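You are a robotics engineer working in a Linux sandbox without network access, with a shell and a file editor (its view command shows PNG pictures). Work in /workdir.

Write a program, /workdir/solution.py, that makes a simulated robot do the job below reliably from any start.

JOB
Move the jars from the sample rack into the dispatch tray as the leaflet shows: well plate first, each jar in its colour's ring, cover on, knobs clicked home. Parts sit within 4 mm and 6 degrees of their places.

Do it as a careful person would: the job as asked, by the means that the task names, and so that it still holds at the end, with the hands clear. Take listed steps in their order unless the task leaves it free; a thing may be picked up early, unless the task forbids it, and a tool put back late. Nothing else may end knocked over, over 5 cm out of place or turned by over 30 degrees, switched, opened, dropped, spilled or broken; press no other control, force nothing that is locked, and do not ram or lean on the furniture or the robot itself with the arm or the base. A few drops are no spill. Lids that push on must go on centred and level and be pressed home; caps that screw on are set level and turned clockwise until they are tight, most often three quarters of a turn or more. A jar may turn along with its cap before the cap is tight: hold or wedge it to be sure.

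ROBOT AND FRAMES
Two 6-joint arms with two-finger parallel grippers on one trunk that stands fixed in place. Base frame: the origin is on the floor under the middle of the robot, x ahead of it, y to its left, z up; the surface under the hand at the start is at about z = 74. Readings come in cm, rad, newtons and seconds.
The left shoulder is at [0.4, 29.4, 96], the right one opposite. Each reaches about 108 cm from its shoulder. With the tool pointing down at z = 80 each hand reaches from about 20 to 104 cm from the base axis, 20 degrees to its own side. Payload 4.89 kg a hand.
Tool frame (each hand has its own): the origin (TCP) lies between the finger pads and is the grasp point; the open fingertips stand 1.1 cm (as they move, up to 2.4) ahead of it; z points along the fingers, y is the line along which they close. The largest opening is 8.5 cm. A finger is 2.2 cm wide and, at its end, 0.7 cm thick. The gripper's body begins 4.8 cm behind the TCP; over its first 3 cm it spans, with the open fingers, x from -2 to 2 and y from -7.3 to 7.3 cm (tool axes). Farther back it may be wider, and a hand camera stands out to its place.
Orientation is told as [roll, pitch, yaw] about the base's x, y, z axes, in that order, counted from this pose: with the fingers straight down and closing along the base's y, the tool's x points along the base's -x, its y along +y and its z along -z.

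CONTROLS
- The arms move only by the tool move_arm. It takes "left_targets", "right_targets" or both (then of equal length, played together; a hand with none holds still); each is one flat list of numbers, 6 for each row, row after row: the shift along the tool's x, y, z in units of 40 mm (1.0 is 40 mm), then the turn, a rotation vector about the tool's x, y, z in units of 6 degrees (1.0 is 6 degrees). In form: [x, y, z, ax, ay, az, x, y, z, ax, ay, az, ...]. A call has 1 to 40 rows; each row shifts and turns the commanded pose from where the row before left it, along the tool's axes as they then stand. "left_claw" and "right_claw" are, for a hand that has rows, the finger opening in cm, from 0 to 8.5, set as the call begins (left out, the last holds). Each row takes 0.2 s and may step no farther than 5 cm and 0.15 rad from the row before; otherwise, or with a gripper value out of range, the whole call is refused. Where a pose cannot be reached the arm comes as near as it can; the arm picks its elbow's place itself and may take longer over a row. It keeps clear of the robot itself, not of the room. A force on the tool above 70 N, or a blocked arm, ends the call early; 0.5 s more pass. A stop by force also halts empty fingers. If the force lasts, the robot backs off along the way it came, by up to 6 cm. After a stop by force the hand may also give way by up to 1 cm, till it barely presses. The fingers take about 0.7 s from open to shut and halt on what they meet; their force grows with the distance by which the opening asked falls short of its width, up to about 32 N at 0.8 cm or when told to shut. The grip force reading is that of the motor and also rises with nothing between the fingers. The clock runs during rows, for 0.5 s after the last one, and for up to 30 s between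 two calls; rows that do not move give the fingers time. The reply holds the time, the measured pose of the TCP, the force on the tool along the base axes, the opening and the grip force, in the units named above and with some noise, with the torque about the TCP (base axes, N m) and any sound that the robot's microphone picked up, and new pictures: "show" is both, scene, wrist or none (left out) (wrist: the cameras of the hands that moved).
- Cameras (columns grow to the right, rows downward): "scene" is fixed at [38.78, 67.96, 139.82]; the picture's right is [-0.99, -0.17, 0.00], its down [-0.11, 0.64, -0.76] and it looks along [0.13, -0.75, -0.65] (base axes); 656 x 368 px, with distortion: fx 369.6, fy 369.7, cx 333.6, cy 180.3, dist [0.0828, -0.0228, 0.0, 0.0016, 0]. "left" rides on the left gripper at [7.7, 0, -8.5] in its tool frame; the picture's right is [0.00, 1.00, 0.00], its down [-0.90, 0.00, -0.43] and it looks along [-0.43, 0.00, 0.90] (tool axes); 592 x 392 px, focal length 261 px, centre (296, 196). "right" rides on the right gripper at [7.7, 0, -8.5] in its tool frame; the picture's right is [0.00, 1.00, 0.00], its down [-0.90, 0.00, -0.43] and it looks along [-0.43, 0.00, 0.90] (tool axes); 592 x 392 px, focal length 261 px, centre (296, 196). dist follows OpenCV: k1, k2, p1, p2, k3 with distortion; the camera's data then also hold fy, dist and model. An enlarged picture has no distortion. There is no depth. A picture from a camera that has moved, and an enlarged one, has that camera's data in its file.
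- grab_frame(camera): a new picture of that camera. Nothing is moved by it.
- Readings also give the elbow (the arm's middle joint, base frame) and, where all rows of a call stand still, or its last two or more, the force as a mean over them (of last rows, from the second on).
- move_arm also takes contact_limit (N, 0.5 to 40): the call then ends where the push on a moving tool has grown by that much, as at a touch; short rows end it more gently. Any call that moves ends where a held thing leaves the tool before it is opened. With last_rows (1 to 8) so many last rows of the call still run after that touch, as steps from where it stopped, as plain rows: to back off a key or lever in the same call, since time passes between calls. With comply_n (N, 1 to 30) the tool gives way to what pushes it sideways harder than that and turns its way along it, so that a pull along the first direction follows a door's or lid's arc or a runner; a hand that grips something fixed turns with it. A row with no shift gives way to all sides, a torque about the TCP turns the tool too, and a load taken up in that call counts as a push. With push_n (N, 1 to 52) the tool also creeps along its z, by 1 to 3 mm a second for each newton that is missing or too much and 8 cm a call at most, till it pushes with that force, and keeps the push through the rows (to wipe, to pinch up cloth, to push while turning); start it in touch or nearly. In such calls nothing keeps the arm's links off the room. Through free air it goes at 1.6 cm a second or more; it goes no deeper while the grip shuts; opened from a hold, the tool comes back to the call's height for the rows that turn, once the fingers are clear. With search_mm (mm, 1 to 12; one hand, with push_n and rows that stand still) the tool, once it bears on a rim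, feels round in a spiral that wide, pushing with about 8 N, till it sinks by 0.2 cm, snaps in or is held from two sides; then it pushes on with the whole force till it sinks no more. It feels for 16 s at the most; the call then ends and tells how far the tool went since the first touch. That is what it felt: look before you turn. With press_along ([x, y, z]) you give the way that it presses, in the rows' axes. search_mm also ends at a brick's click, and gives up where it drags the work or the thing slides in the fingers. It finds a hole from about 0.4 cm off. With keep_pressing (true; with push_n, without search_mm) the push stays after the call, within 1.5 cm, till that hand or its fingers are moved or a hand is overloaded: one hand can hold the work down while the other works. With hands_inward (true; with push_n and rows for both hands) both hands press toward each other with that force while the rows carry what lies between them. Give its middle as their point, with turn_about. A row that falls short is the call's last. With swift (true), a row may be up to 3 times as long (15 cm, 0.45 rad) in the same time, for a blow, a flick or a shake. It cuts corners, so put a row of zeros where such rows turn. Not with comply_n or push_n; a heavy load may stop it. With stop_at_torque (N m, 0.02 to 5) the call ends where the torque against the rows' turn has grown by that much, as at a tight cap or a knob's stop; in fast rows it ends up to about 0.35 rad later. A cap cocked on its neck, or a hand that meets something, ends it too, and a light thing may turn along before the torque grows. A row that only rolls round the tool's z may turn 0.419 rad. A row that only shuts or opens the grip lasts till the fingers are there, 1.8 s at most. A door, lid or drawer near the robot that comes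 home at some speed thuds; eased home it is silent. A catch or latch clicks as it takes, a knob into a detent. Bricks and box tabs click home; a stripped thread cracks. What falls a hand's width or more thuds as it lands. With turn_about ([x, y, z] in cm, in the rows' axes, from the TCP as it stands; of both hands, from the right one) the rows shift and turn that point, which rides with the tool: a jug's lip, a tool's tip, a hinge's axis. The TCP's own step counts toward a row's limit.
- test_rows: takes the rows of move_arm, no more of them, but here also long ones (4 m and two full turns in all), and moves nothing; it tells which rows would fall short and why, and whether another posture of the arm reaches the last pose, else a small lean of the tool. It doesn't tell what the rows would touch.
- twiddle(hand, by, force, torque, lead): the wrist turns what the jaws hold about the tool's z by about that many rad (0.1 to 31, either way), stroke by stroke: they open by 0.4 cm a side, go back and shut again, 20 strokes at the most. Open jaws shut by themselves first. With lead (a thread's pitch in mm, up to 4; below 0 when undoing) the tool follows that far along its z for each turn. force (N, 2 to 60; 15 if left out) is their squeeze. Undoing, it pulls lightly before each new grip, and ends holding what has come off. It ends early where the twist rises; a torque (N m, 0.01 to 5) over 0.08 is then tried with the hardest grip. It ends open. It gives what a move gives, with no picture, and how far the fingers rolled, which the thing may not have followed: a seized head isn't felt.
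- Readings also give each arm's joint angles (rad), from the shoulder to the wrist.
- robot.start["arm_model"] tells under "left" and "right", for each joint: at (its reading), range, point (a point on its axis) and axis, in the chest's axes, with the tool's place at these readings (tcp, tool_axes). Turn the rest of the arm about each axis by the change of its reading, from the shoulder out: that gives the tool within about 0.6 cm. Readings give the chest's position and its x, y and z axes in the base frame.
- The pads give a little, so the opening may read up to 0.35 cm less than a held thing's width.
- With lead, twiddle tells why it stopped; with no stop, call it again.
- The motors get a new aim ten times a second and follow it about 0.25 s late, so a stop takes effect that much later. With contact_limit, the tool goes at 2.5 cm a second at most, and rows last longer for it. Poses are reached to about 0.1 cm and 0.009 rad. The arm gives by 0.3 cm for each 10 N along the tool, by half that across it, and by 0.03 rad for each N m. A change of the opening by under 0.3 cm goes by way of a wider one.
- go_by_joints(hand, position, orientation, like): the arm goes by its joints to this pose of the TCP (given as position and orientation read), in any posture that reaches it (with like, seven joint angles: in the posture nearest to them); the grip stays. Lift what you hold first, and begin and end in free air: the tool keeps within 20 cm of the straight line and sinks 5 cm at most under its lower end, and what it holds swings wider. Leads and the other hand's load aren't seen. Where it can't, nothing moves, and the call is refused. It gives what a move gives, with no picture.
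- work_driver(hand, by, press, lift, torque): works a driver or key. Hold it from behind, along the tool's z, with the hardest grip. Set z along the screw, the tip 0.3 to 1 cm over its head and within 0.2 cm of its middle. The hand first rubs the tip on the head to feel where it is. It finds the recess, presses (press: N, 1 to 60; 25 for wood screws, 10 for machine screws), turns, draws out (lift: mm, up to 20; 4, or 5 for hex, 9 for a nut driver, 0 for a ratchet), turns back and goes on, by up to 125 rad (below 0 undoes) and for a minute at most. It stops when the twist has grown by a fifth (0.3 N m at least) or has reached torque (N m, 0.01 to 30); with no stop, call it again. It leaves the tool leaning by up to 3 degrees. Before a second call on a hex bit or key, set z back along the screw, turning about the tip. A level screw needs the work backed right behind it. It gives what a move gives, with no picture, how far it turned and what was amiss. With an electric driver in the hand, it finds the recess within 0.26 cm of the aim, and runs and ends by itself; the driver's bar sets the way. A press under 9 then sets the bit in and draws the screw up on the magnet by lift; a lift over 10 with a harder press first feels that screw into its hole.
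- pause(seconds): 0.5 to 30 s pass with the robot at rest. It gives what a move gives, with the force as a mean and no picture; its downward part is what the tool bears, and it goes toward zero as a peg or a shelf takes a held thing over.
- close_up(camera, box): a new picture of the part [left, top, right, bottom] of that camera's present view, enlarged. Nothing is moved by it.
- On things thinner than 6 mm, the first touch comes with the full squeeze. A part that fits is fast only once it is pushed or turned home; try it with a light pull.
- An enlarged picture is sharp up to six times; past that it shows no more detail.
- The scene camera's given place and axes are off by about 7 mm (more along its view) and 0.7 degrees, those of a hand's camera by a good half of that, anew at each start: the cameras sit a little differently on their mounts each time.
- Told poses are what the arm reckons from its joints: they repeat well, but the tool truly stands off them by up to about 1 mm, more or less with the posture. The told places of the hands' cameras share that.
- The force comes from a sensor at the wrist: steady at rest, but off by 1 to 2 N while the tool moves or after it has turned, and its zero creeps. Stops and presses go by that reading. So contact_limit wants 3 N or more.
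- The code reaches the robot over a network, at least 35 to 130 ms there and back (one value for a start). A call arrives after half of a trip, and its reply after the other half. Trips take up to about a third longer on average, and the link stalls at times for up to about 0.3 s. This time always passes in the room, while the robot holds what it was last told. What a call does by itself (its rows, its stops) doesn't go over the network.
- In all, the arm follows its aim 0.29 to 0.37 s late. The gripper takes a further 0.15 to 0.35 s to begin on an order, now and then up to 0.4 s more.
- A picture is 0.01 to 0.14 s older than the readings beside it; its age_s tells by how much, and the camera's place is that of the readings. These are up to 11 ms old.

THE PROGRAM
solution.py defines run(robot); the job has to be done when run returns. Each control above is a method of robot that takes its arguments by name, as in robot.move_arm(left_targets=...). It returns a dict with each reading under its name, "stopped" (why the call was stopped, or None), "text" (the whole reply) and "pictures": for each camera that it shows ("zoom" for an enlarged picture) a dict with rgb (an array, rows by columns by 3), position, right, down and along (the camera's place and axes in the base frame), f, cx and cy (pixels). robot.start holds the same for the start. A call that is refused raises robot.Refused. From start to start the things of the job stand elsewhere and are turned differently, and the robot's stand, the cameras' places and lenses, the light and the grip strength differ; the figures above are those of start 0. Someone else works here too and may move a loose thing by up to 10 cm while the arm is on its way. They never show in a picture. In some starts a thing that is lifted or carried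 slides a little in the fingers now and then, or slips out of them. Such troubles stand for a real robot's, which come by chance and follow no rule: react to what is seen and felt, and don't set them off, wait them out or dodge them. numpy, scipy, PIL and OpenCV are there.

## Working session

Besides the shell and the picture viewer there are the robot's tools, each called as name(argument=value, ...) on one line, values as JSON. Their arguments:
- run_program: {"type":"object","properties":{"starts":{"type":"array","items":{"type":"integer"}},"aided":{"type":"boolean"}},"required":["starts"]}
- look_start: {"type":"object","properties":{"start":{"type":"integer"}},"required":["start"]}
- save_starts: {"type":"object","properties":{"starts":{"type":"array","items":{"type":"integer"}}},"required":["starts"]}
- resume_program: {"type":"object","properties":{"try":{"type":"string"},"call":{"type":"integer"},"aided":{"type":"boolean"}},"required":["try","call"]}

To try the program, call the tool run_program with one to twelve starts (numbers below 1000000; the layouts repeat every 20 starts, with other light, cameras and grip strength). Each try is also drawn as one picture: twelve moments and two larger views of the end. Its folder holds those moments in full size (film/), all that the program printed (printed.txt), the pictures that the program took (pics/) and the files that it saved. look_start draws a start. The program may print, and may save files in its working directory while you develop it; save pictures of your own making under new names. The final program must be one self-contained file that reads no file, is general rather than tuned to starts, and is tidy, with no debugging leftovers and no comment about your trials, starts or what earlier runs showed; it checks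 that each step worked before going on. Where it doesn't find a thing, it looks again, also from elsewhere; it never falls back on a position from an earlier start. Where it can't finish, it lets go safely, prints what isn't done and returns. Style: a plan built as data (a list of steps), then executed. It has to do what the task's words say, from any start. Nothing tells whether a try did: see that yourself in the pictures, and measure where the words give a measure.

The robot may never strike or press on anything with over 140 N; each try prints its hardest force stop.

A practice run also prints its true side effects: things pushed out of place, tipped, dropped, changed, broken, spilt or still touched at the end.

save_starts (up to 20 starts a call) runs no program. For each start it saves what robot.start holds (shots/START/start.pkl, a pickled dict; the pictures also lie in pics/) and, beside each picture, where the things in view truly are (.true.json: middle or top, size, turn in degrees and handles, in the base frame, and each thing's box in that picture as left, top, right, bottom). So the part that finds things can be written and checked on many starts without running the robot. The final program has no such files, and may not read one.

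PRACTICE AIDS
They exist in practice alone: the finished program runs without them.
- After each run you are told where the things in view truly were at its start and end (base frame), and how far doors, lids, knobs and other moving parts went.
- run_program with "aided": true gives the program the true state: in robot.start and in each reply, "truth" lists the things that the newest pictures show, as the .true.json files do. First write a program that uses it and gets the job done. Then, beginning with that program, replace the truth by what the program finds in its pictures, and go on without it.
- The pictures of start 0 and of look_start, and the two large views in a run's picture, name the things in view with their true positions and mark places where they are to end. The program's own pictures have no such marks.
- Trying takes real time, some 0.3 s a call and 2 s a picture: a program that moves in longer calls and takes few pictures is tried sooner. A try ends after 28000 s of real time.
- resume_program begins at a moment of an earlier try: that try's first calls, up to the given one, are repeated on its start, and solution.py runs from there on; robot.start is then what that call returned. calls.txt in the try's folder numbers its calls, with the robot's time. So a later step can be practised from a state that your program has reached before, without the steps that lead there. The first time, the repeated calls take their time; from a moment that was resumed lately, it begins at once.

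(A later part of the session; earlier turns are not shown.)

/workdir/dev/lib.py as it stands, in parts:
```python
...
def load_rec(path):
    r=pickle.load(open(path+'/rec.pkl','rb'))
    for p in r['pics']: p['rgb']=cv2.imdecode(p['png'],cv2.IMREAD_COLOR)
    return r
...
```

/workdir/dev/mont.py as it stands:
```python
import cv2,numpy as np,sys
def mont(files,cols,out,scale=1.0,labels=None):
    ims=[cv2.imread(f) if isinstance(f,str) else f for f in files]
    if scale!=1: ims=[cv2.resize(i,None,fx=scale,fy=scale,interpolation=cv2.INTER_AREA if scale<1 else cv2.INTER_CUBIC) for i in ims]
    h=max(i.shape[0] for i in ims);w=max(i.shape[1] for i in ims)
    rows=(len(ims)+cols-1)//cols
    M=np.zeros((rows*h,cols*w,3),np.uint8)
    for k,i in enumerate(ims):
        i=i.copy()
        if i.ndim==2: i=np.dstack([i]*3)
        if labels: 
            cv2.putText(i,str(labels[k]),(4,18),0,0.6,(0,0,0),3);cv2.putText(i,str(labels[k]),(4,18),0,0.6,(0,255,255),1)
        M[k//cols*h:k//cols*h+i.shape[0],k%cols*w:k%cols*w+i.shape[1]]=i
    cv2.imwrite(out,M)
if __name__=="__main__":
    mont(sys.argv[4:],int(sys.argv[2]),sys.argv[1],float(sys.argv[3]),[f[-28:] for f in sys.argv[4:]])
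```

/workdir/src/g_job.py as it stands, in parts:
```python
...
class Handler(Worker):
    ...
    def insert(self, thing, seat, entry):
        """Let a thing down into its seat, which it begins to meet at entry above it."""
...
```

run_program(starts=[4,3,5,6], aided=true)

```text
start 4: the program ran to its end; ended at 339 s after 142 calls; force stops 0; side effects: none; picture: runs/011_start4/film.png
truly, at the start (base frame, cm): dispatch tray middle [52.2, 24.4, 77.6], turned -87.0 degrees; well plate middle [56.2, 46.5, 74.7], turned 0.0 degrees; red powder jar middle [29.3, 8.5, 76.6], turned -84.0 degrees; orange powder jar middle [79.4, -0.7, 76.6], turned 83.0 degrees; yellow powder jar middle [69.8, 2.8, 77.0], turned 1.0 degrees; green powder jar middle [39.3, 0.0, 76.6], turned 171.0 degrees; blue powder jar middle [62.9, -10.9, 76.6], turned -91.0 degrees; purple powder jar middle [64.3, 2.8, 77.0], turned -22.0 degrees; pink powder jar middle [71.9, -10.0, 76.6], turned -171.0 degrees; black powder jar middle [41.1, 6.8, 76.6], turned -151.0 degrees; jar cover middle [68.6, 21.5, 75.3], turned -82.0 degrees; press knob middle [39.5, 22.4, 74.9], turned -49.0 degrees; press knob middle [38.7, 15.8, 74.9], turned -108.0 degrees; teal t-shirt middle [56.9, -23.6, 78.6], its own corners (two of the hem, then the upper outer ends) [[66.7, -27.9, 74.2], [63.5, -26.0, 74.1], [66.5, -19.6, 77.1], [66.5, -21.1, 74.4]], the middle of its top edge [51.0, -21.5, 81.9], 12% lying open; sample rack middle [61.5, 0.0, 74.8], turned 0.0 degrees; leaflet middle [86.3, 29.0, 87.3], turned -90.0 degrees
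truly, at the end (base frame, cm): dispatch tray middle [52.2, 24.4, 77.6], turned -87.0 degrees; well plate middle [52.2, 24.3, 75.4], turned -87.0 degrees; orange powder jar middle [29.9, 10.8, 76.6], turned 92.0 degrees; yellow powder jar middle [69.8, 2.8, 77.0], turned 1.0 degrees; blue powder jar middle [62.9, -10.9, 76.6], turned -91.0 degrees; purple powder jar middle [64.3, 2.8, 77.0], turned -22.0 degrees; pink powder jar middle [71.9, -10.0, 76.6], turned -171.0 degrees; black powder jar middle [41.1, 6.8, 76.6], turned -151.0 degrees; jar cover middle [68.6, 21.5, 75.3], turned -82.0 degrees; press knob middle [39.5, 22.4, 74.9], turned -49.0 degrees; press knob middle [38.7, 15.8, 74.9], turned -108.0 degrees
calibration 0.00851014886933813
calibration 0.019198062821154337
While trying to set the orange jar into its ring: the orange jar could not be lined up.
While trying to set the orange jar into its ring: the orange jar could not be lined up.
Not done: set the orange jar into its ring; set the yellow jar into its ring; set the green jar into its ring;
cpu 72 s, 57 pictures

start 3: the program ran to its end; ended at 348 s after 142 calls; force stops 0; side effects: none; picture: runs/011_start3/film.png
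truly, at the start (base frame, cm): dispatch tray middle [52.5, 18.0, 77.6], turned -90.0 degrees; well plate middle [59.4, 41.4, 74.7], turned 3.0 degrees; red powder jar middle [38.7, 16.6, 76.6], turned -108.0 degrees; orange powder jar middle [62.4, -16.0, 76.6], turned 169.0 degrees; yellow powder jar middle [70.3, -1.0, 77.0], turned -1.0 degrees; green powder jar middle [33.3, -0.3, 76.6], turned -103.0 degrees; blue powder jar middle [81.9, -7.9, 76.6], turned 127.0 degrees; purple powder jar middle [49.9, -13.9, 76.6], turned -66.0 degrees; pink powder jar middle [41.2, -6.8, 76.6], turned 4.0 degrees; black powder jar middle [39.9, 6.0, 76.6], turned -125.0 degrees; jar cover middle [68.3, 19.1, 75.3], turned -95.0 degrees; press knob middle [35.4, -9.1, 74.9], turned -93.0 degrees; press knob middle [41.4, -0.6, 74.9], turned 46.0 degrees; teal t-shirt middle [56.9, -28.6, 78.6], its own corners (two of the hem, then the upper outer ends) [[66.7, -32.9, 74.2], [63.5, -31.0, 74.1], [66.5, -24.6, 77.1], [66.5, -26.1, 74.4]], the middle of its top edge [51.0, -26.5, 81.9], 12% lying open; sample rack middle [62.0, -3.4, 74.8], turned -2.0 degrees; leaflet middle [86.4, 19.9, 87.3], turned -88.0 degrees
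truly, at the end (base frame, cm): dispatch tray middle [52.5, 18.0, 77.6], turned -90.0 degrees; well plate middle [52.5, 18.1, 75.4], turned -90.0 degrees; red powder jar middle [55.1, 25.9, 77.3], turned -37.0 degrees; orange powder jar middle [38.0, 19.3, 76.6], turned 113.0 degrees; yellow powder jar middle [70.3, -1.0, 77.0], turned -1.0 degrees; green powder jar middle [33.3, -0.3, 76.6], turned -103.0 degrees; blue powder jar middle [81.9, -7.9, 76.6], turned 127.0 degrees; purple powder jar middle [49.9, -13.9, 76.6], turned -66.0 degrees; pink powder jar middle [41.2, -6.8, 76.6], turned 4.0 degrees; black powder jar middle [39.9, 6.0, 76.6], turned -125.0 degrees; jar cover middle [68.3, 19.1, 75.3], turned -95.0 degrees; press knob middle [35.4, -9.1, 74.9], turned -93.0 degrees; press knob middle [41.4, -0.6, 74.9], turned 46.0 degrees; teal t-shirt middle [56.9, -28.6, 78.6], its own corners (two of the hem, then the upper outer ends) [[66.7, -32.9, 74.2], [63.5, -31.0, 74.1], [66.5, -24.6, 77.1], [66.5, -26.1, 74.4]], the middle of its top edge [51.0, -26.5, 81.9], 12% lying open
calibration 0.008580085290240269
calibration 0.0041743410345442735
While trying to set the orange jar into its ring: the orange jar could not be lined up.
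While trying to set the orange jar into its ring: the orange jar could not be lined up.
Not done: set the orange jar into its ring; set the yellow jar into its ring; set the green jar into its ring;
cpu 72 s, 57 pictures

start 5: the program ran to its end; ended at 327 s after 143 calls; force stops 0; side effects: none; picture: runs/011_start5/film.png
truly, at the start (base frame, cm): dispatch tray middle [52.2, 16.2, 77.6], turned -92.0 degrees; well plate middle [54.3, 43.3, 74.7], turned 1.0 degrees; red powder jar middle [57.9, -2.2, 77.0], turned -45.0 degrees; orange powder jar middle [28.1, 0.6, 76.6], turned 37.0 degrees; yellow powder jar middle [68.9, -2.1, 77.0], turned 1.0 degrees; green powder jar middle [52.4, -7.7, 77.0], turned -160.0 degrees; blue powder jar middle [64.5, -14.7, 76.6], turned -20.0 degrees; purple powder jar middle [29.5, -8.2, 76.6], turned 118.0 degrees; pink powder jar middle [57.9, -7.7, 77.0], turned -137.0 degrees; black powder jar middle [79.4, -10.3, 76.6], turned -149.0 degrees; jar cover middle [66.1, 18.2, 75.3], turned -92.0 degrees; press knob middle [41.1, -5.2, 74.9], turned 156.0 degrees; press knob middle [39.0, 9.8, 74.9], turned 161.0 degrees; teal t-shirt middle [56.9, -28.6, 78.6], its own corners (two of the hem, then the upper outer ends) [[66.7, -32.9, 74.2], [63.5, -31.0, 74.1], [66.5, -24.6, 77.1], [66.5, -26.1, 74.4]], the middle of its top edge [51.0, -26.5, 81.9], 12% lying open; sample rack middle [60.7, -4.9, 74.8], turned 0.0 degrees; leaflet middle [85.3, 17.4, 87.3], turned -94.0 degrees
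truly, at the end (base frame, cm): dispatch tray middle [52.4, 16.1, 77.6], turned -93.0 degrees; well plate middle [52.4, 16.0, 75.4], turned -93.0 degrees; red powder jar middle [55.5, 23.7, 77.3], turned -23.0 degrees; orange powder jar middle [38.0, 19.4, 76.6], turned 16.0 degrees; yellow powder jar middle [68.9, -2.1, 77.0], turned 1.0 degrees; green powder jar middle [52.4, -7.7, 77.0], turned -160.0 degrees; blue powder jar middle [64.5, -14.7, 76.6], turned -20.0 degrees; purple powder jar middle [29.5, -8.2, 76.6], turned 118.0 degrees; pink powder jar middle [57.9, -7.7, 77.0], turned -137.0 degrees; black powder jar middle [79.4, -10.3, 76.6], turned -149.0 degrees; jar cover middle [66.1, 18.2, 75.3], turned -92.0 degrees; press knob middle [41.1, -5.2, 74.9], turned 156.0 degrees; press knob middle [39.0, 9.8, 74.9], turned 161.0 degrees; teal t-shirt middle [56.9, -28.6, 78.6], its own corners (two of the hem, then the upper outer ends) [[66.7, -32.9, 74.2], [63.5, -31.0, 74.1], [66.5, -24.6, 77.1], [66.5, -26.1, 74.4]], the middle of its top edge [51.0, -26.5, 81.9], 12% lying open
calibration 0.006083765491534354
calibration 0.015009787274842033
While trying to set the orange jar into its ring: the orange jar could not be lined up.
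While trying to set the orange jar into its ring: the orange jar could not be lined up.
Not done: set the orange jar into its ring; set the yellow jar into its ring; set the green jar into its ring;
cpu 71 s, 57 pictures

start 6: the program ran to its end; ended at 400 s after 174 calls; force stops 0; side effects: none; picture: runs/011_start6/film.png
truly, at the start (base frame, cm): dispatch tray middle [53.8, 6.6, 77.6], turned -93.0 degrees; well plate middle [59.8, 31.9, 74.7], turned -8.0 degrees; red powder jar middle [59.9, -22.9, 76.6], turned -6.0 degrees; orange powder jar middle [83.4, -18.4, 76.6], turned 79.0 degrees; yellow powder jar middle [41.5, -26.9, 76.6], turned 14.0 degrees; green powder jar middle [39.3, -15.6, 76.6], turned -98.0 degrees; blue powder jar middle [69.8, -17.8, 77.0], turned -91.0 degrees; purple powder jar middle [64.3, -12.3, 77.0], turned -22.0 degrees; pink powder jar middle [70.2, -25.4, 76.6], turned 35.0 degrees; black powder jar middle [32.6, 6.3, 76.6], turned 21.0 degrees; jar cover middle [67.5, 8.0, 75.3], turned -90.0 degrees; press knob middle [39.2, -6.2, 74.9], turned -179.0 degrees; press knob middle [40.6, 3.0, 74.9], turned -43.0 degrees; teal t-shirt middle [56.9, -38.6, 78.6], its own corners (two of the hem, then the upper outer ends) [[66.7, -42.9, 74.2], [63.5, -41.0, 74.1], [66.5, -34.6, 77.1], [66.5, -36.1, 74.4]], the middle of its top edge [51.0, -36.5, 81.9], 12% lying open; sample rack middle [61.5, -15.0, 74.8], turned 0.0 degrees; leaflet middle [86.6, 12.7, 87.3], turned -92.0 degrees
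truly, at the end (base frame, cm): dispatch tray middle [53.7, 6.4, 77.6], turned -92.0 degrees; well plate middle [53.7, 6.5, 75.4], turned -92.0 degrees; red powder jar middle [56.5, 14.2, 77.3], turned 43.0 degrees; orange powder jar middle [56.5, 9.0, 77.3], turned 38.0 degrees; yellow powder jar middle [56.3, 3.8, 77.3], turned -42.0 degrees; green powder jar middle [41.9, -16.2, 76.6], turned -93.0 degrees; blue powder jar middle [69.8, -17.8, 77.0], turned -91.0 degrees; purple powder jar middle [64.3, -12.3, 77.0], turned -22.0 degrees; pink powder jar middle [70.2, -25.4, 76.6], turned 35.0 degrees; black powder jar middle [32.6, 6.3, 76.6], turned 21.0 degrees; jar cover middle [67.5, 8.0, 75.3], turned -90.0 degrees; press knob middle [39.2, -6.2, 74.9], turned -179.0 degrees; press knob middle [40.6, 3.0, 74.9], turned -43.0 degrees; teal t-shirt middle [56.9, -38.6, 78.6], its own corners (two of the hem, then the upper outer ends) [[66.7, -42.9, 74.2], [63.5, -41.0, 74.1], [66.5, -34.6, 77.1], [66.5, -36.1, 74.4]], the middle of its top edge [51.0, -36.5, 81.9], 12% lying open
calibration 0.00784451209025741
calibration 0.008067485933122854
While trying to set the red jar into its ring: the red jar is not seen in the fingers.
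While trying to set the green jar into its ring: the green jar did not go home.
While trying to set the green jar into its ring: the green jar did not go home.
Not done: set the green jar into its ring; set the blue jar into its ring; set the purple jar into its ring; s
cpu 70 s, 66 pictures
```

```bash
cd /workdir && cat > dev/lg.sh <<'EOF'
# usage: lg.sh run pattern before after [nth]
f=/workdir/runs/$1/log.txt
grep -vE "truth-est|^ +(leaflet|sample rack|cover|knob|[a-z]+ jar) \[" $f | sed -E 's/^ +/ /' > /tmp/lg.txt
n=$(grep -nE "$2" /tmp/lg.txt | sed -n "${5:-1}p" | cut -d: -f1)
s=$((n-$3)); [ $s -lt 1 ] && s=1
sed -n "${s},$((n+$4))p" /tmp/lg.txt | cut -c1-${W:-190}
EOF
bash dev/lg.sh 011_start4 "! line_up" 22 0; echo; bash dev/lg.sh 011_start6 "! check_grip" 22 0; echo;  W=260 bash dev/lg.sh 011_start6 "did not go home" 36 0
```

```text
 > find (right,dispatch tray)
 > look_at (right,dispatch tray,(40,32))
 #100 t248.3 right 11  [52.12, 24.51, 99.51] [0.0, 0.0, 1.021] F [0.7, 0.9, -1.2] w 3.57 38.6  
 TRUE orange powder jar [52.1, 24.4, 97.1] yaw 57.0 tilt 0 in tool [ 0.1  -0.04  2.41]
 < look_at  -> view#101
 > take_stock ((view#101),(dispatch tray),())
 < take_stock  -> (dispatch tray)
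 < locate_tray  -> False
 < delivery_for (right,orange jar,[0.04 -0.02 5.07 | r0.1 p0.0 y85.5],[54.74 27.06 0.70 | r0.0 p0.0 y-87.1]) -> ([54.72 27.10 5.77 | r-0.0 p-0.1 y88.3],0.59)
 #102 t252.3 right 11  [54.69, 27.11, 88.27] [-0.004, -0.004, 1.539] F [-0.1, -0.5, -0.4] w 3.57 38.9  
 TRUE orange powder jar [54.7, 27.0, 85.8] yaw 86.0 tilt 0 in tool [ 0.12 -0.    2.47]
 > locate_tray (right,view#103)
 fit view#103 Fit([52.19 24.38 -0.00 | r0.0 p-0.0 y-87.4] sup 1.00 shown 0.50 doubt 1.000) moved [ 0.     0.008 -0.     0.    -0.    -0.001]
 < measure (right,view#103,dispatch tray) -> None
 > find (right,dispatch tray)
 > look_at (right,dispatch tray,(40,32))
 #104 t255.6 right 11  [52.13, 24.5, 99.55] [0.002, 0.007, 1.023] F [0.5, 1.0, -1.4] w 3.57 39.2  
 TRUE orange powder jar [52.1, 24.4, 97.2] yaw 57.0 tilt 0 in tool [ 0.08 -0.03  2.35]
 < look_at  -> view#105
 > take_stock ((view#105),(dispatch tray),())
 < take_stock  -> (dispatch tray)
 < locate_tray  -> False
 ! line_up the orange jar could not be lined up

 < measure (right,view#71,well plate,(0.10,0.10,0,0,0,0.01)) -> [53.68 6.43 0.70 | r0.0 p0.0 y-91.6]
 < locate_tray  -> True
 > check_grip (right)
 fit view#72 Fit([56.26 13.91 8.69 | r6.2 p3.3 y38.8] sup 0.60 shown 1.00 doubt 0.358) moved [-0.508 -0.082 -0.464  0.104  0.06   0.   ]
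 hold [ 0.459 -0.255  7.247] [-0.388  0.041 -0.921] width 3.56
 < delivery_for (right,red jar,[0.46 -0.25 7.25 | r-23.0 p0.2 y-95.6],[56.61 14.15 0.70 | r0.0 p0.0 y-91.6]) -> ([55.27 16.13 7.56 | r2.6 p-22.9 y-57.7],0.82)
 < delivery_for (right,red jar,[0.46 -0.25 7.25 | r-23.0 p0.2 y-95.6],[56.61 14.15 0.70 | r0.0 p0.0 y-91.6]) -> ([55.27 16.13 7.56 | r2.6 p-22.9 y-57.7],0.82)
 < line_up  -> [55.27 16.13 7.56 | r2.6 p-22.9 y-57.7]
 #73 t207.3 right 10  [55.29, 16.19, 83.54] [0.045, -0.399, -1.007] F [-1.2, -1.1, 0.9] w 3.56 25.7  
 TRUE red powder jar [55.9, 15.4, 81.3] yaw 33.0 tilt 23 in tool [-0.05 -0.02  2.45]
 #74 t209.4 right 7 {'contact_limit': 6} [55.27, 16.16, 81.26] [0.045, -0.399, -1.007] F [0.7, -0.3, -0.2] w 3.56 25.8  
 TRUE red powder jar [55.9, 15.4, 79.0] yaw 33.0 tilt 23 in tool [-0.02  0.02  2.47]
 > shortfall (right,[56.61 14.15 0.70 | r0.0 p0.0 y-91.6])
 > check_grip (right)
 fit view#75 Fit([56.66 14.65 1.04 | r-5.0 p-2.5 y38.6] sup 0.67 shown 1.00 doubt 0.318) moved [ 0.333  0.338  0.642 -0.086 -0.044  0.001]
 hold [0.626 0.076 6.548] [-0.313 -0.01  -0.95 ] width 3.56
 < shortfall  -> 0.29
 #76 t213.6 right 3 {'push_n': 8, 'press_along': [0.3883245148809003, -0.04104650846374625, 0.9206080899522064], 'search_mm': 4} [55.46, 15.8, 79.82] [0.053, -0.452, -1.021] F [0.9, 0.0, 0.6
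 TRUE red powder jar [56.2, 14.9, 77.7] yaw 32.0 tilt 29 in tool [-0.11  0.03  2.42]
 > shortfall (right,[56.61 14.15 0.70 | r0.0 p0.0 y-91.6])
 > check_grip (right)
 fit view#77 Fit([57.27 14.27 -0.14 | r-10.1 p-5.4 y38.4] sup 0.52 shown 1.00 doubt 0.326) moved [ 0.332 -0.018  0.178 -0.037 -0.05  -0.001]
 ! check_grip the red jar is not seen in the fingers

 fit view#142 Fit([53.66 6.39 0.00 | r-0.0 p0.0 y-92.1] sup 0.95 shown 0.53 doubt 0.049) moved [-1.202 -0.013  0.    -0.    -0.     0.   ]
 < measure (right,view#142,dispatch tray) -> [53.66 6.39 0.00 | r-0.0 p0.0 y-92.1]
 fit view#142 Fit([53.65 7.21 0.70 | r-0.0 p-0.0 y-91.6] sup 0.28 shown 0.56 doubt 0.032) moved [ 0.396 -0.013  0.     0.    -0.     0.001]
 < measure (right,view#142,well plate,(0.10,0.10,0,0,0,0.01)) -> None
 < locate_tray  -> True
 > check_grip (right)
 fit view#143 Fit([56.12 -1.53 9.21 | r0.1 p0.0 y13.1] sup 1.00 shown 1.00 doubt 0.190) moved [-0.026 -0.079 -0.004 -0.    -0.    -0.   ]
 hold [-0.011  0.02   5.104] [ 0.002 -0.003 -1.   ] width 3.47
 < delivery_for (right,green jar,[-0.01 0.02 5.10 | r0.2 p-0.1 y-109.7],[56.15 -0.27 0.70 | r0.0 p0.0 y-91.7]) -> ([56.15 -0.27 5.80 | r-0.2 p0.1 y-96.4],0.60)
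 < delivery_for (right,green jar,[-0.01 0.02 5.10 | r0.2 p-0.1 y-109.7],[56.15 -0.27 0.70 | r0.0 p0.0 y-91.7]) -> ([56.15 -0.27 5.80 | r-0.2 p0.1 y-96.4],0.60)
 #144 t317.0 right 4  [56.15, -0.27, 88.3] [-0.004, 0.004, -1.688] F [0.4, 0.2, -0.6] w 3.47 25.5  
 TRUE green powder jar [56.1, -0.3, 85.8] yaw -85.0 tilt 0 in tool [-0.05 -0.04  2.5 ]
 > locate_tray (right,view#145)
 fit view#145 Fit([53.67 6.39 0.00 | r-0.0 p0.0 y-92.1] sup 0.98 shown 0.53 doubt 0.058) moved [-0.     0.008  0.    -0.    -0.     0.   ]
 < measure (right,view#145,dispatch tray) -> [53.67 6.39 0.00 | r-0.0 p0.0 y-92.1]
 fit view#145 Fit([53.63 7.26 0.70 | r-0.0 p-0.0 y-91.6] sup 0.22 shown 0.58 doubt 0.036) moved [ 0.352 -0.045  0.    -0.    -0.     0.001]
 < measure (right,view#145,well plate,(0.10,0.10,0,0,0,0.01)) -> None
 < locate_tray  -> True
 > check_grip (right)
 fit view#146 Fit([56.13 -0.32 9.21 | r0.1 p0.0 y13.0] sup 1.00 shown 1.00 doubt 0.190) moved [-0.039 -0.055  0.015 -0.001  0.    -0.   ]
 hold [-0.012  0.02   5.104] [ 0.002 -0.003 -1.   ] width 3.47
 < delivery_for (right,green jar,[-0.01 0.02 5.10 | r0.2 p-0.1 y-109.7],[56.16 -0.27 0.70 | r0.0 p0.0 y-91.7]) -> ([56.15 -0.27 5.80 | r-0.2 p0.1 y-96.3],0.60)
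 < delivery_for (right,green jar,[-0.01 0.02 5.10 | r0.2 p-0.1 y-109.7],[56.16 -0.27 0.70 | r0.0 p0.0 y-91.7]) -> ([56.15 -0.27 5.80 | r-0.2 p0.1 y-96.3],0.60)
 < line_up  -> [56.15 -0.27 5.80 | r-0.2 p0.1 y-96.3]
 #147 t319.4 right 7  [56.2, -0.26, 81.78] [-0.003, 0.003, -1.679] F [1.1, -0.4, -0.7] w 3.47 24.7  
 TRUE green powder jar [56.2, -0.2, 79.3] yaw -84.0 tilt 0 in tool [0.05 0.   2.48]
 #148 t320.8 right 7 {'contact_limit': 6} [56.22, -0.24, 81.13] [-0.003, 0.003, -1.679] F [0.0, 0.3, 0.6] w 3.47 25.4 STOP stopped in row 4 (right hand): the force on the tool changed by as much as was asked 
 TRUE green powder jar [56.2, -0.2, 78.7] yaw -84.0 tilt 0 in tool [ 0.03 -0.02  2.43]
 #149 t338.1 right 3 {'push_n': 8, 'press_along': [-0.002999995500002024, 0.0029999820000323994, 0.999991000027], 'search_mm': 4} [56.3, -0.09, 81.15] [-0.002, 0.002, -1.684] F [-2.4, -0.9, 6.2] w 3.47 25.1  ['the right tool went since the first touch: [0.07, 
 TRUE orange powder jar [56.5, 9.0, 77.3] yaw 38.0 tilt 0 in tool [ 9.05 -0.82  3.87]
 TRUE green powder jar [56.3, -0.1, 78.7] yaw -84.0 tilt 0 in tool [-0.01  0.01  2.45]
 > shortfall (right,[56.16 -0.27 0.70 | r0.0 p0.0 y-91.7])
 > check_grip (right)
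 fit view#150 Fit([56.28 -0.16 2.04 | r0.1 p-0.0 y13.2] sup 1.00 shown 1.00 doubt 0.190) moved [-0.04  -0.063 -0.003  0.001  0.001 -0.   ]
 hold [-0.002  0.015  5.102] [-0.    -0.002 -1.   ] width 3.47
 < shortfall  -> 1.35
! insert the green jar did not go home
```

```bash
cd /workdir && bash dev/lg.sh 011_start6 "! check_grip" 58 0 | head -38; echo; grep -nE "TRUE (dispatch|well)|^==" runs/011_start6/log.txt | sed -E 's/ +/ /g' | cut -c1-110; python3 - <<'EOF'
import sys; sys.path.insert(0,'dev')
from lib import *
r=load_rec('runs/011_start6')
ps=[p for p in r['pics'] if 60<p['n']<78 or p['n'] in (131,132,133,134,142)][:12]
mont([p['rgb'][...,::-1].copy() for p in ps],4,'view/a.png',0.7,[str(p['n']) for p in ps])
EOF
```

```text
> insert (red jar,1.40)
 > fetch (red jar)
 < grasp_for (left,red jar) -> ([59.88 -22.96 5.12 | r0.0 p0.0 y-95.0],0.36)
 < delivery_for (left,red jar,[0.00 0.00 5.12 | r0.0 p0.0 y-95.0],[56.57 14.24 0.70 | r0.0 p0.0 y-91.5]) -> ([56.57 14.24 5.82 | r0.0 p0.0 y-61.5],0.49)
 < grasp_for (right,red jar) -> ([59.88 -22.96 5.12 | r0.0 p0.0 y-95.0],0.54)
 < delivery_for (right,red jar,[0.00 0.00 5.12 | r0.0 p0.0 y-95.0],[56.57 14.24 0.70 | r0.0 p0.0 y-91.5]) -> ([56.57 14.24 5.82 | r0.0 p0.0 y-46.5],0.65)
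 > pick (right,red jar)
 #61 t185.7 right 2 {'right_claw': 5.0} [80.93, -15.03, 107.94] [0.0, -0.002, -0.006] F [-0.9, -0.2, -0.5] w 5.01 0.0  
 > approach (right,red jar)
 < grasp_for (right,red jar) -> ([59.88 -22.96 5.12 | r0.0 p0.0 y-95.0],0.54)
 #62 t191.1 right 21  [59.89, -22.93, 83.87] [-0.003, -0.003, -1.658] F [-0.3, 0.2, -0.4] w 5.04 0.1  
 TRUE teal t-shirt [56.9, -38.6, 78.6] yaw None tilt None in tool [-15.85  -1.6    5.32]
 > take_stock ((view#63),(red jar,blue jar,purple jar,pink jar))
 < take_stock  -> (red jar,blue jar,pink jar)
 fit view#64 Fit([59.92 -23.01 -0.08 | r0.0 p0.0 y-0.0] sup 1.00 shown 1.00 doubt 0.051) moved [-0.008 -0.054 -0.085  0.     0.     0.   ]
 < measure (right,view#64,red jar,(1,1,0.50,0.00,0.00,0.00)) -> [59.92 -23.01 -0.08 | r0.0 p0.0 y-0.0]
 < grasp_for (right,red jar) -> ([59.92 -23.01 5.03 | r-0.0 p0.0 y-95.0],0.41)
 #65 t193.4 right 4  [59.91, -22.91, 81.83] [-0.001, -0.003, -1.658] F [0.6, 0.2, -0.4] w 5.01 0.1  
 < approach  -> [59.92 -23.01 5.03 | r-0.0 p0.0 y-95.0]
 #66 t195.7 right 8 {'contact_limit': 5} [59.88, -22.91, 79.01] [-0.003, -0.003, -1.658] F [-1.0, -0.3, 0.7] w 5.01 0.0  
 #67 t197.4 right 2 {'right_claw': 2.4000000000000004} [59.88, -22.92, 79.03] [-0.002, 0.005, -1.658] F [-1.0, -0.3, 0.7] w 3.56 25.7  
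 #68 t199.1 right 5  [59.89, -22.93, 81.48] [-0.002, 0.005, -1.658] F [-0.3, -0.1, -0.3] w 3.56 25.6  
 TRUE red powder jar [59.9, -22.9, 79.0] yaw -6.0 tilt 0 in tool [0.02 0.01 2.48]
 > check_grip (right)
 fit view#69 Fit([60.10 -22.57 0.72 | r17.4 p-3.0 y-0.5] sup 0.60 shown 1.00 doubt 0.325) moved [ 0.228  0.451 -1.643  0.303 -0.053 -0.   ]
 hold [0.388 0.196 6.747] [-0.297 -0.028 -0.955] width 3.56
 < delivery_for (right,red jar,[0.39 0.20 6.75 | r-17.1 p-3.1 y-94.5],[56.57 14.24 0.70 | r0.0 p0.0 y-91.5]) -> ([55.66 15.60 7.26 | r-1.7 p-17.3 y-56.1],0.72)
 < fetch  -> right
 > line_up (right)
 < delivery_for (right,red jar,[0.39 0.20 6.75 | r-17.1 p-3.1 y-94.5],[56.57 14.24 0.70 | r0.0 p0.0 y-91.5]) -> ([55.66 15.60 7.26 | r-1.7 p-17.3 y-56.1],0.72)
 #70 t204.2 right 21  [55.71, 15.62, 89.72] [-0.028, -0.297, -0.979] F [-1.1, -0.8, 0.4] w 3.56 25.6  
 TRUE red powder jar [56.1, 15.0, 87.4] yaw 33.0 tilt 17 in tool [-0.02  0.05  2.43]
 > locate_tray (right,view#71)
 fit view#71 Fit([53.68 6.30 -0.00 | r0.0 p0.0 y-92.2] sup 0.86 shown 0.77 doubt 0.023) moved [ 0.003  0.052 -0.     0.     0.    -0.004]
 < measure (right,view#71,dispatch tray) -> [53.68 6.30 -0.00 | r0.0 p0.0 y-92.2]
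 fit view#71 Fit([53.68 6.43 0.70 | r0.0 p0.0 y-91.6] sup 0.96 shown 0.95 doubt 0.016) moved [ 0.083 -0.04   0.    -0.    -0.     0.001]
 < measure (right,view#71,well plate,(0.10,0.10,0,0,0,0.01)) -> [53.68 6.43 0.70 | r0.0 p0.0 y-91.6]
 < locate_tray  -> True

1:== find the tray and the well plate
61:== set the well plate into the tray
78: TRUE well plate [59.8, 31.8, 74.7] yaw -8.0 tilt 0 in tool [-0.05 -0.02 1.77]
80: TRUE well plate [59.7, 31.8, 77.2] yaw -8.0 tilt 0 in tool [-0.08 0.02 1.76]
89: TRUE well plate [50.2, -9.6, 101.0] yaw -126.0 tilt 20 in tool [-0.04 0.06 1.82]
98: TRUE well plate [53.7, 6.4, 83.9] yaw -92.0 tilt 0 in tool [0.01 0.08 1.77]
107: TRUE well plate [53.7, 6.4, 82.4] yaw -92.0 tilt 0 in tool [-0.05 0.04 1.78]
109: TRUE dispatch tray [53.8, 6.5, 77.6] yaw -93.0 tilt 0 in tool [-0.11 0.03 4.64]
110: TRUE well plate [53.7, 6.4, 80.5] yaw -92.0 tilt 0 in tool [0.03 0.02 1.74]
112: TRUE dispatch tray [53.7, 6.4, 77.6] yaw -92.0 tilt 0 in tool [ 0.02 -0.01 -0.63]
113: TRUE well plate [53.7, 6.5, 75.4] yaw -92.0 tilt 0 in tool [-0.05 0.07 1.57]
132:== find the jars and the knobs
172:== set the red jar into its ring
313:== set the orange jar into its ring
383:== set the yellow jar into its ring
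451:== set the green jar into its ring
591:== take the hands away
```

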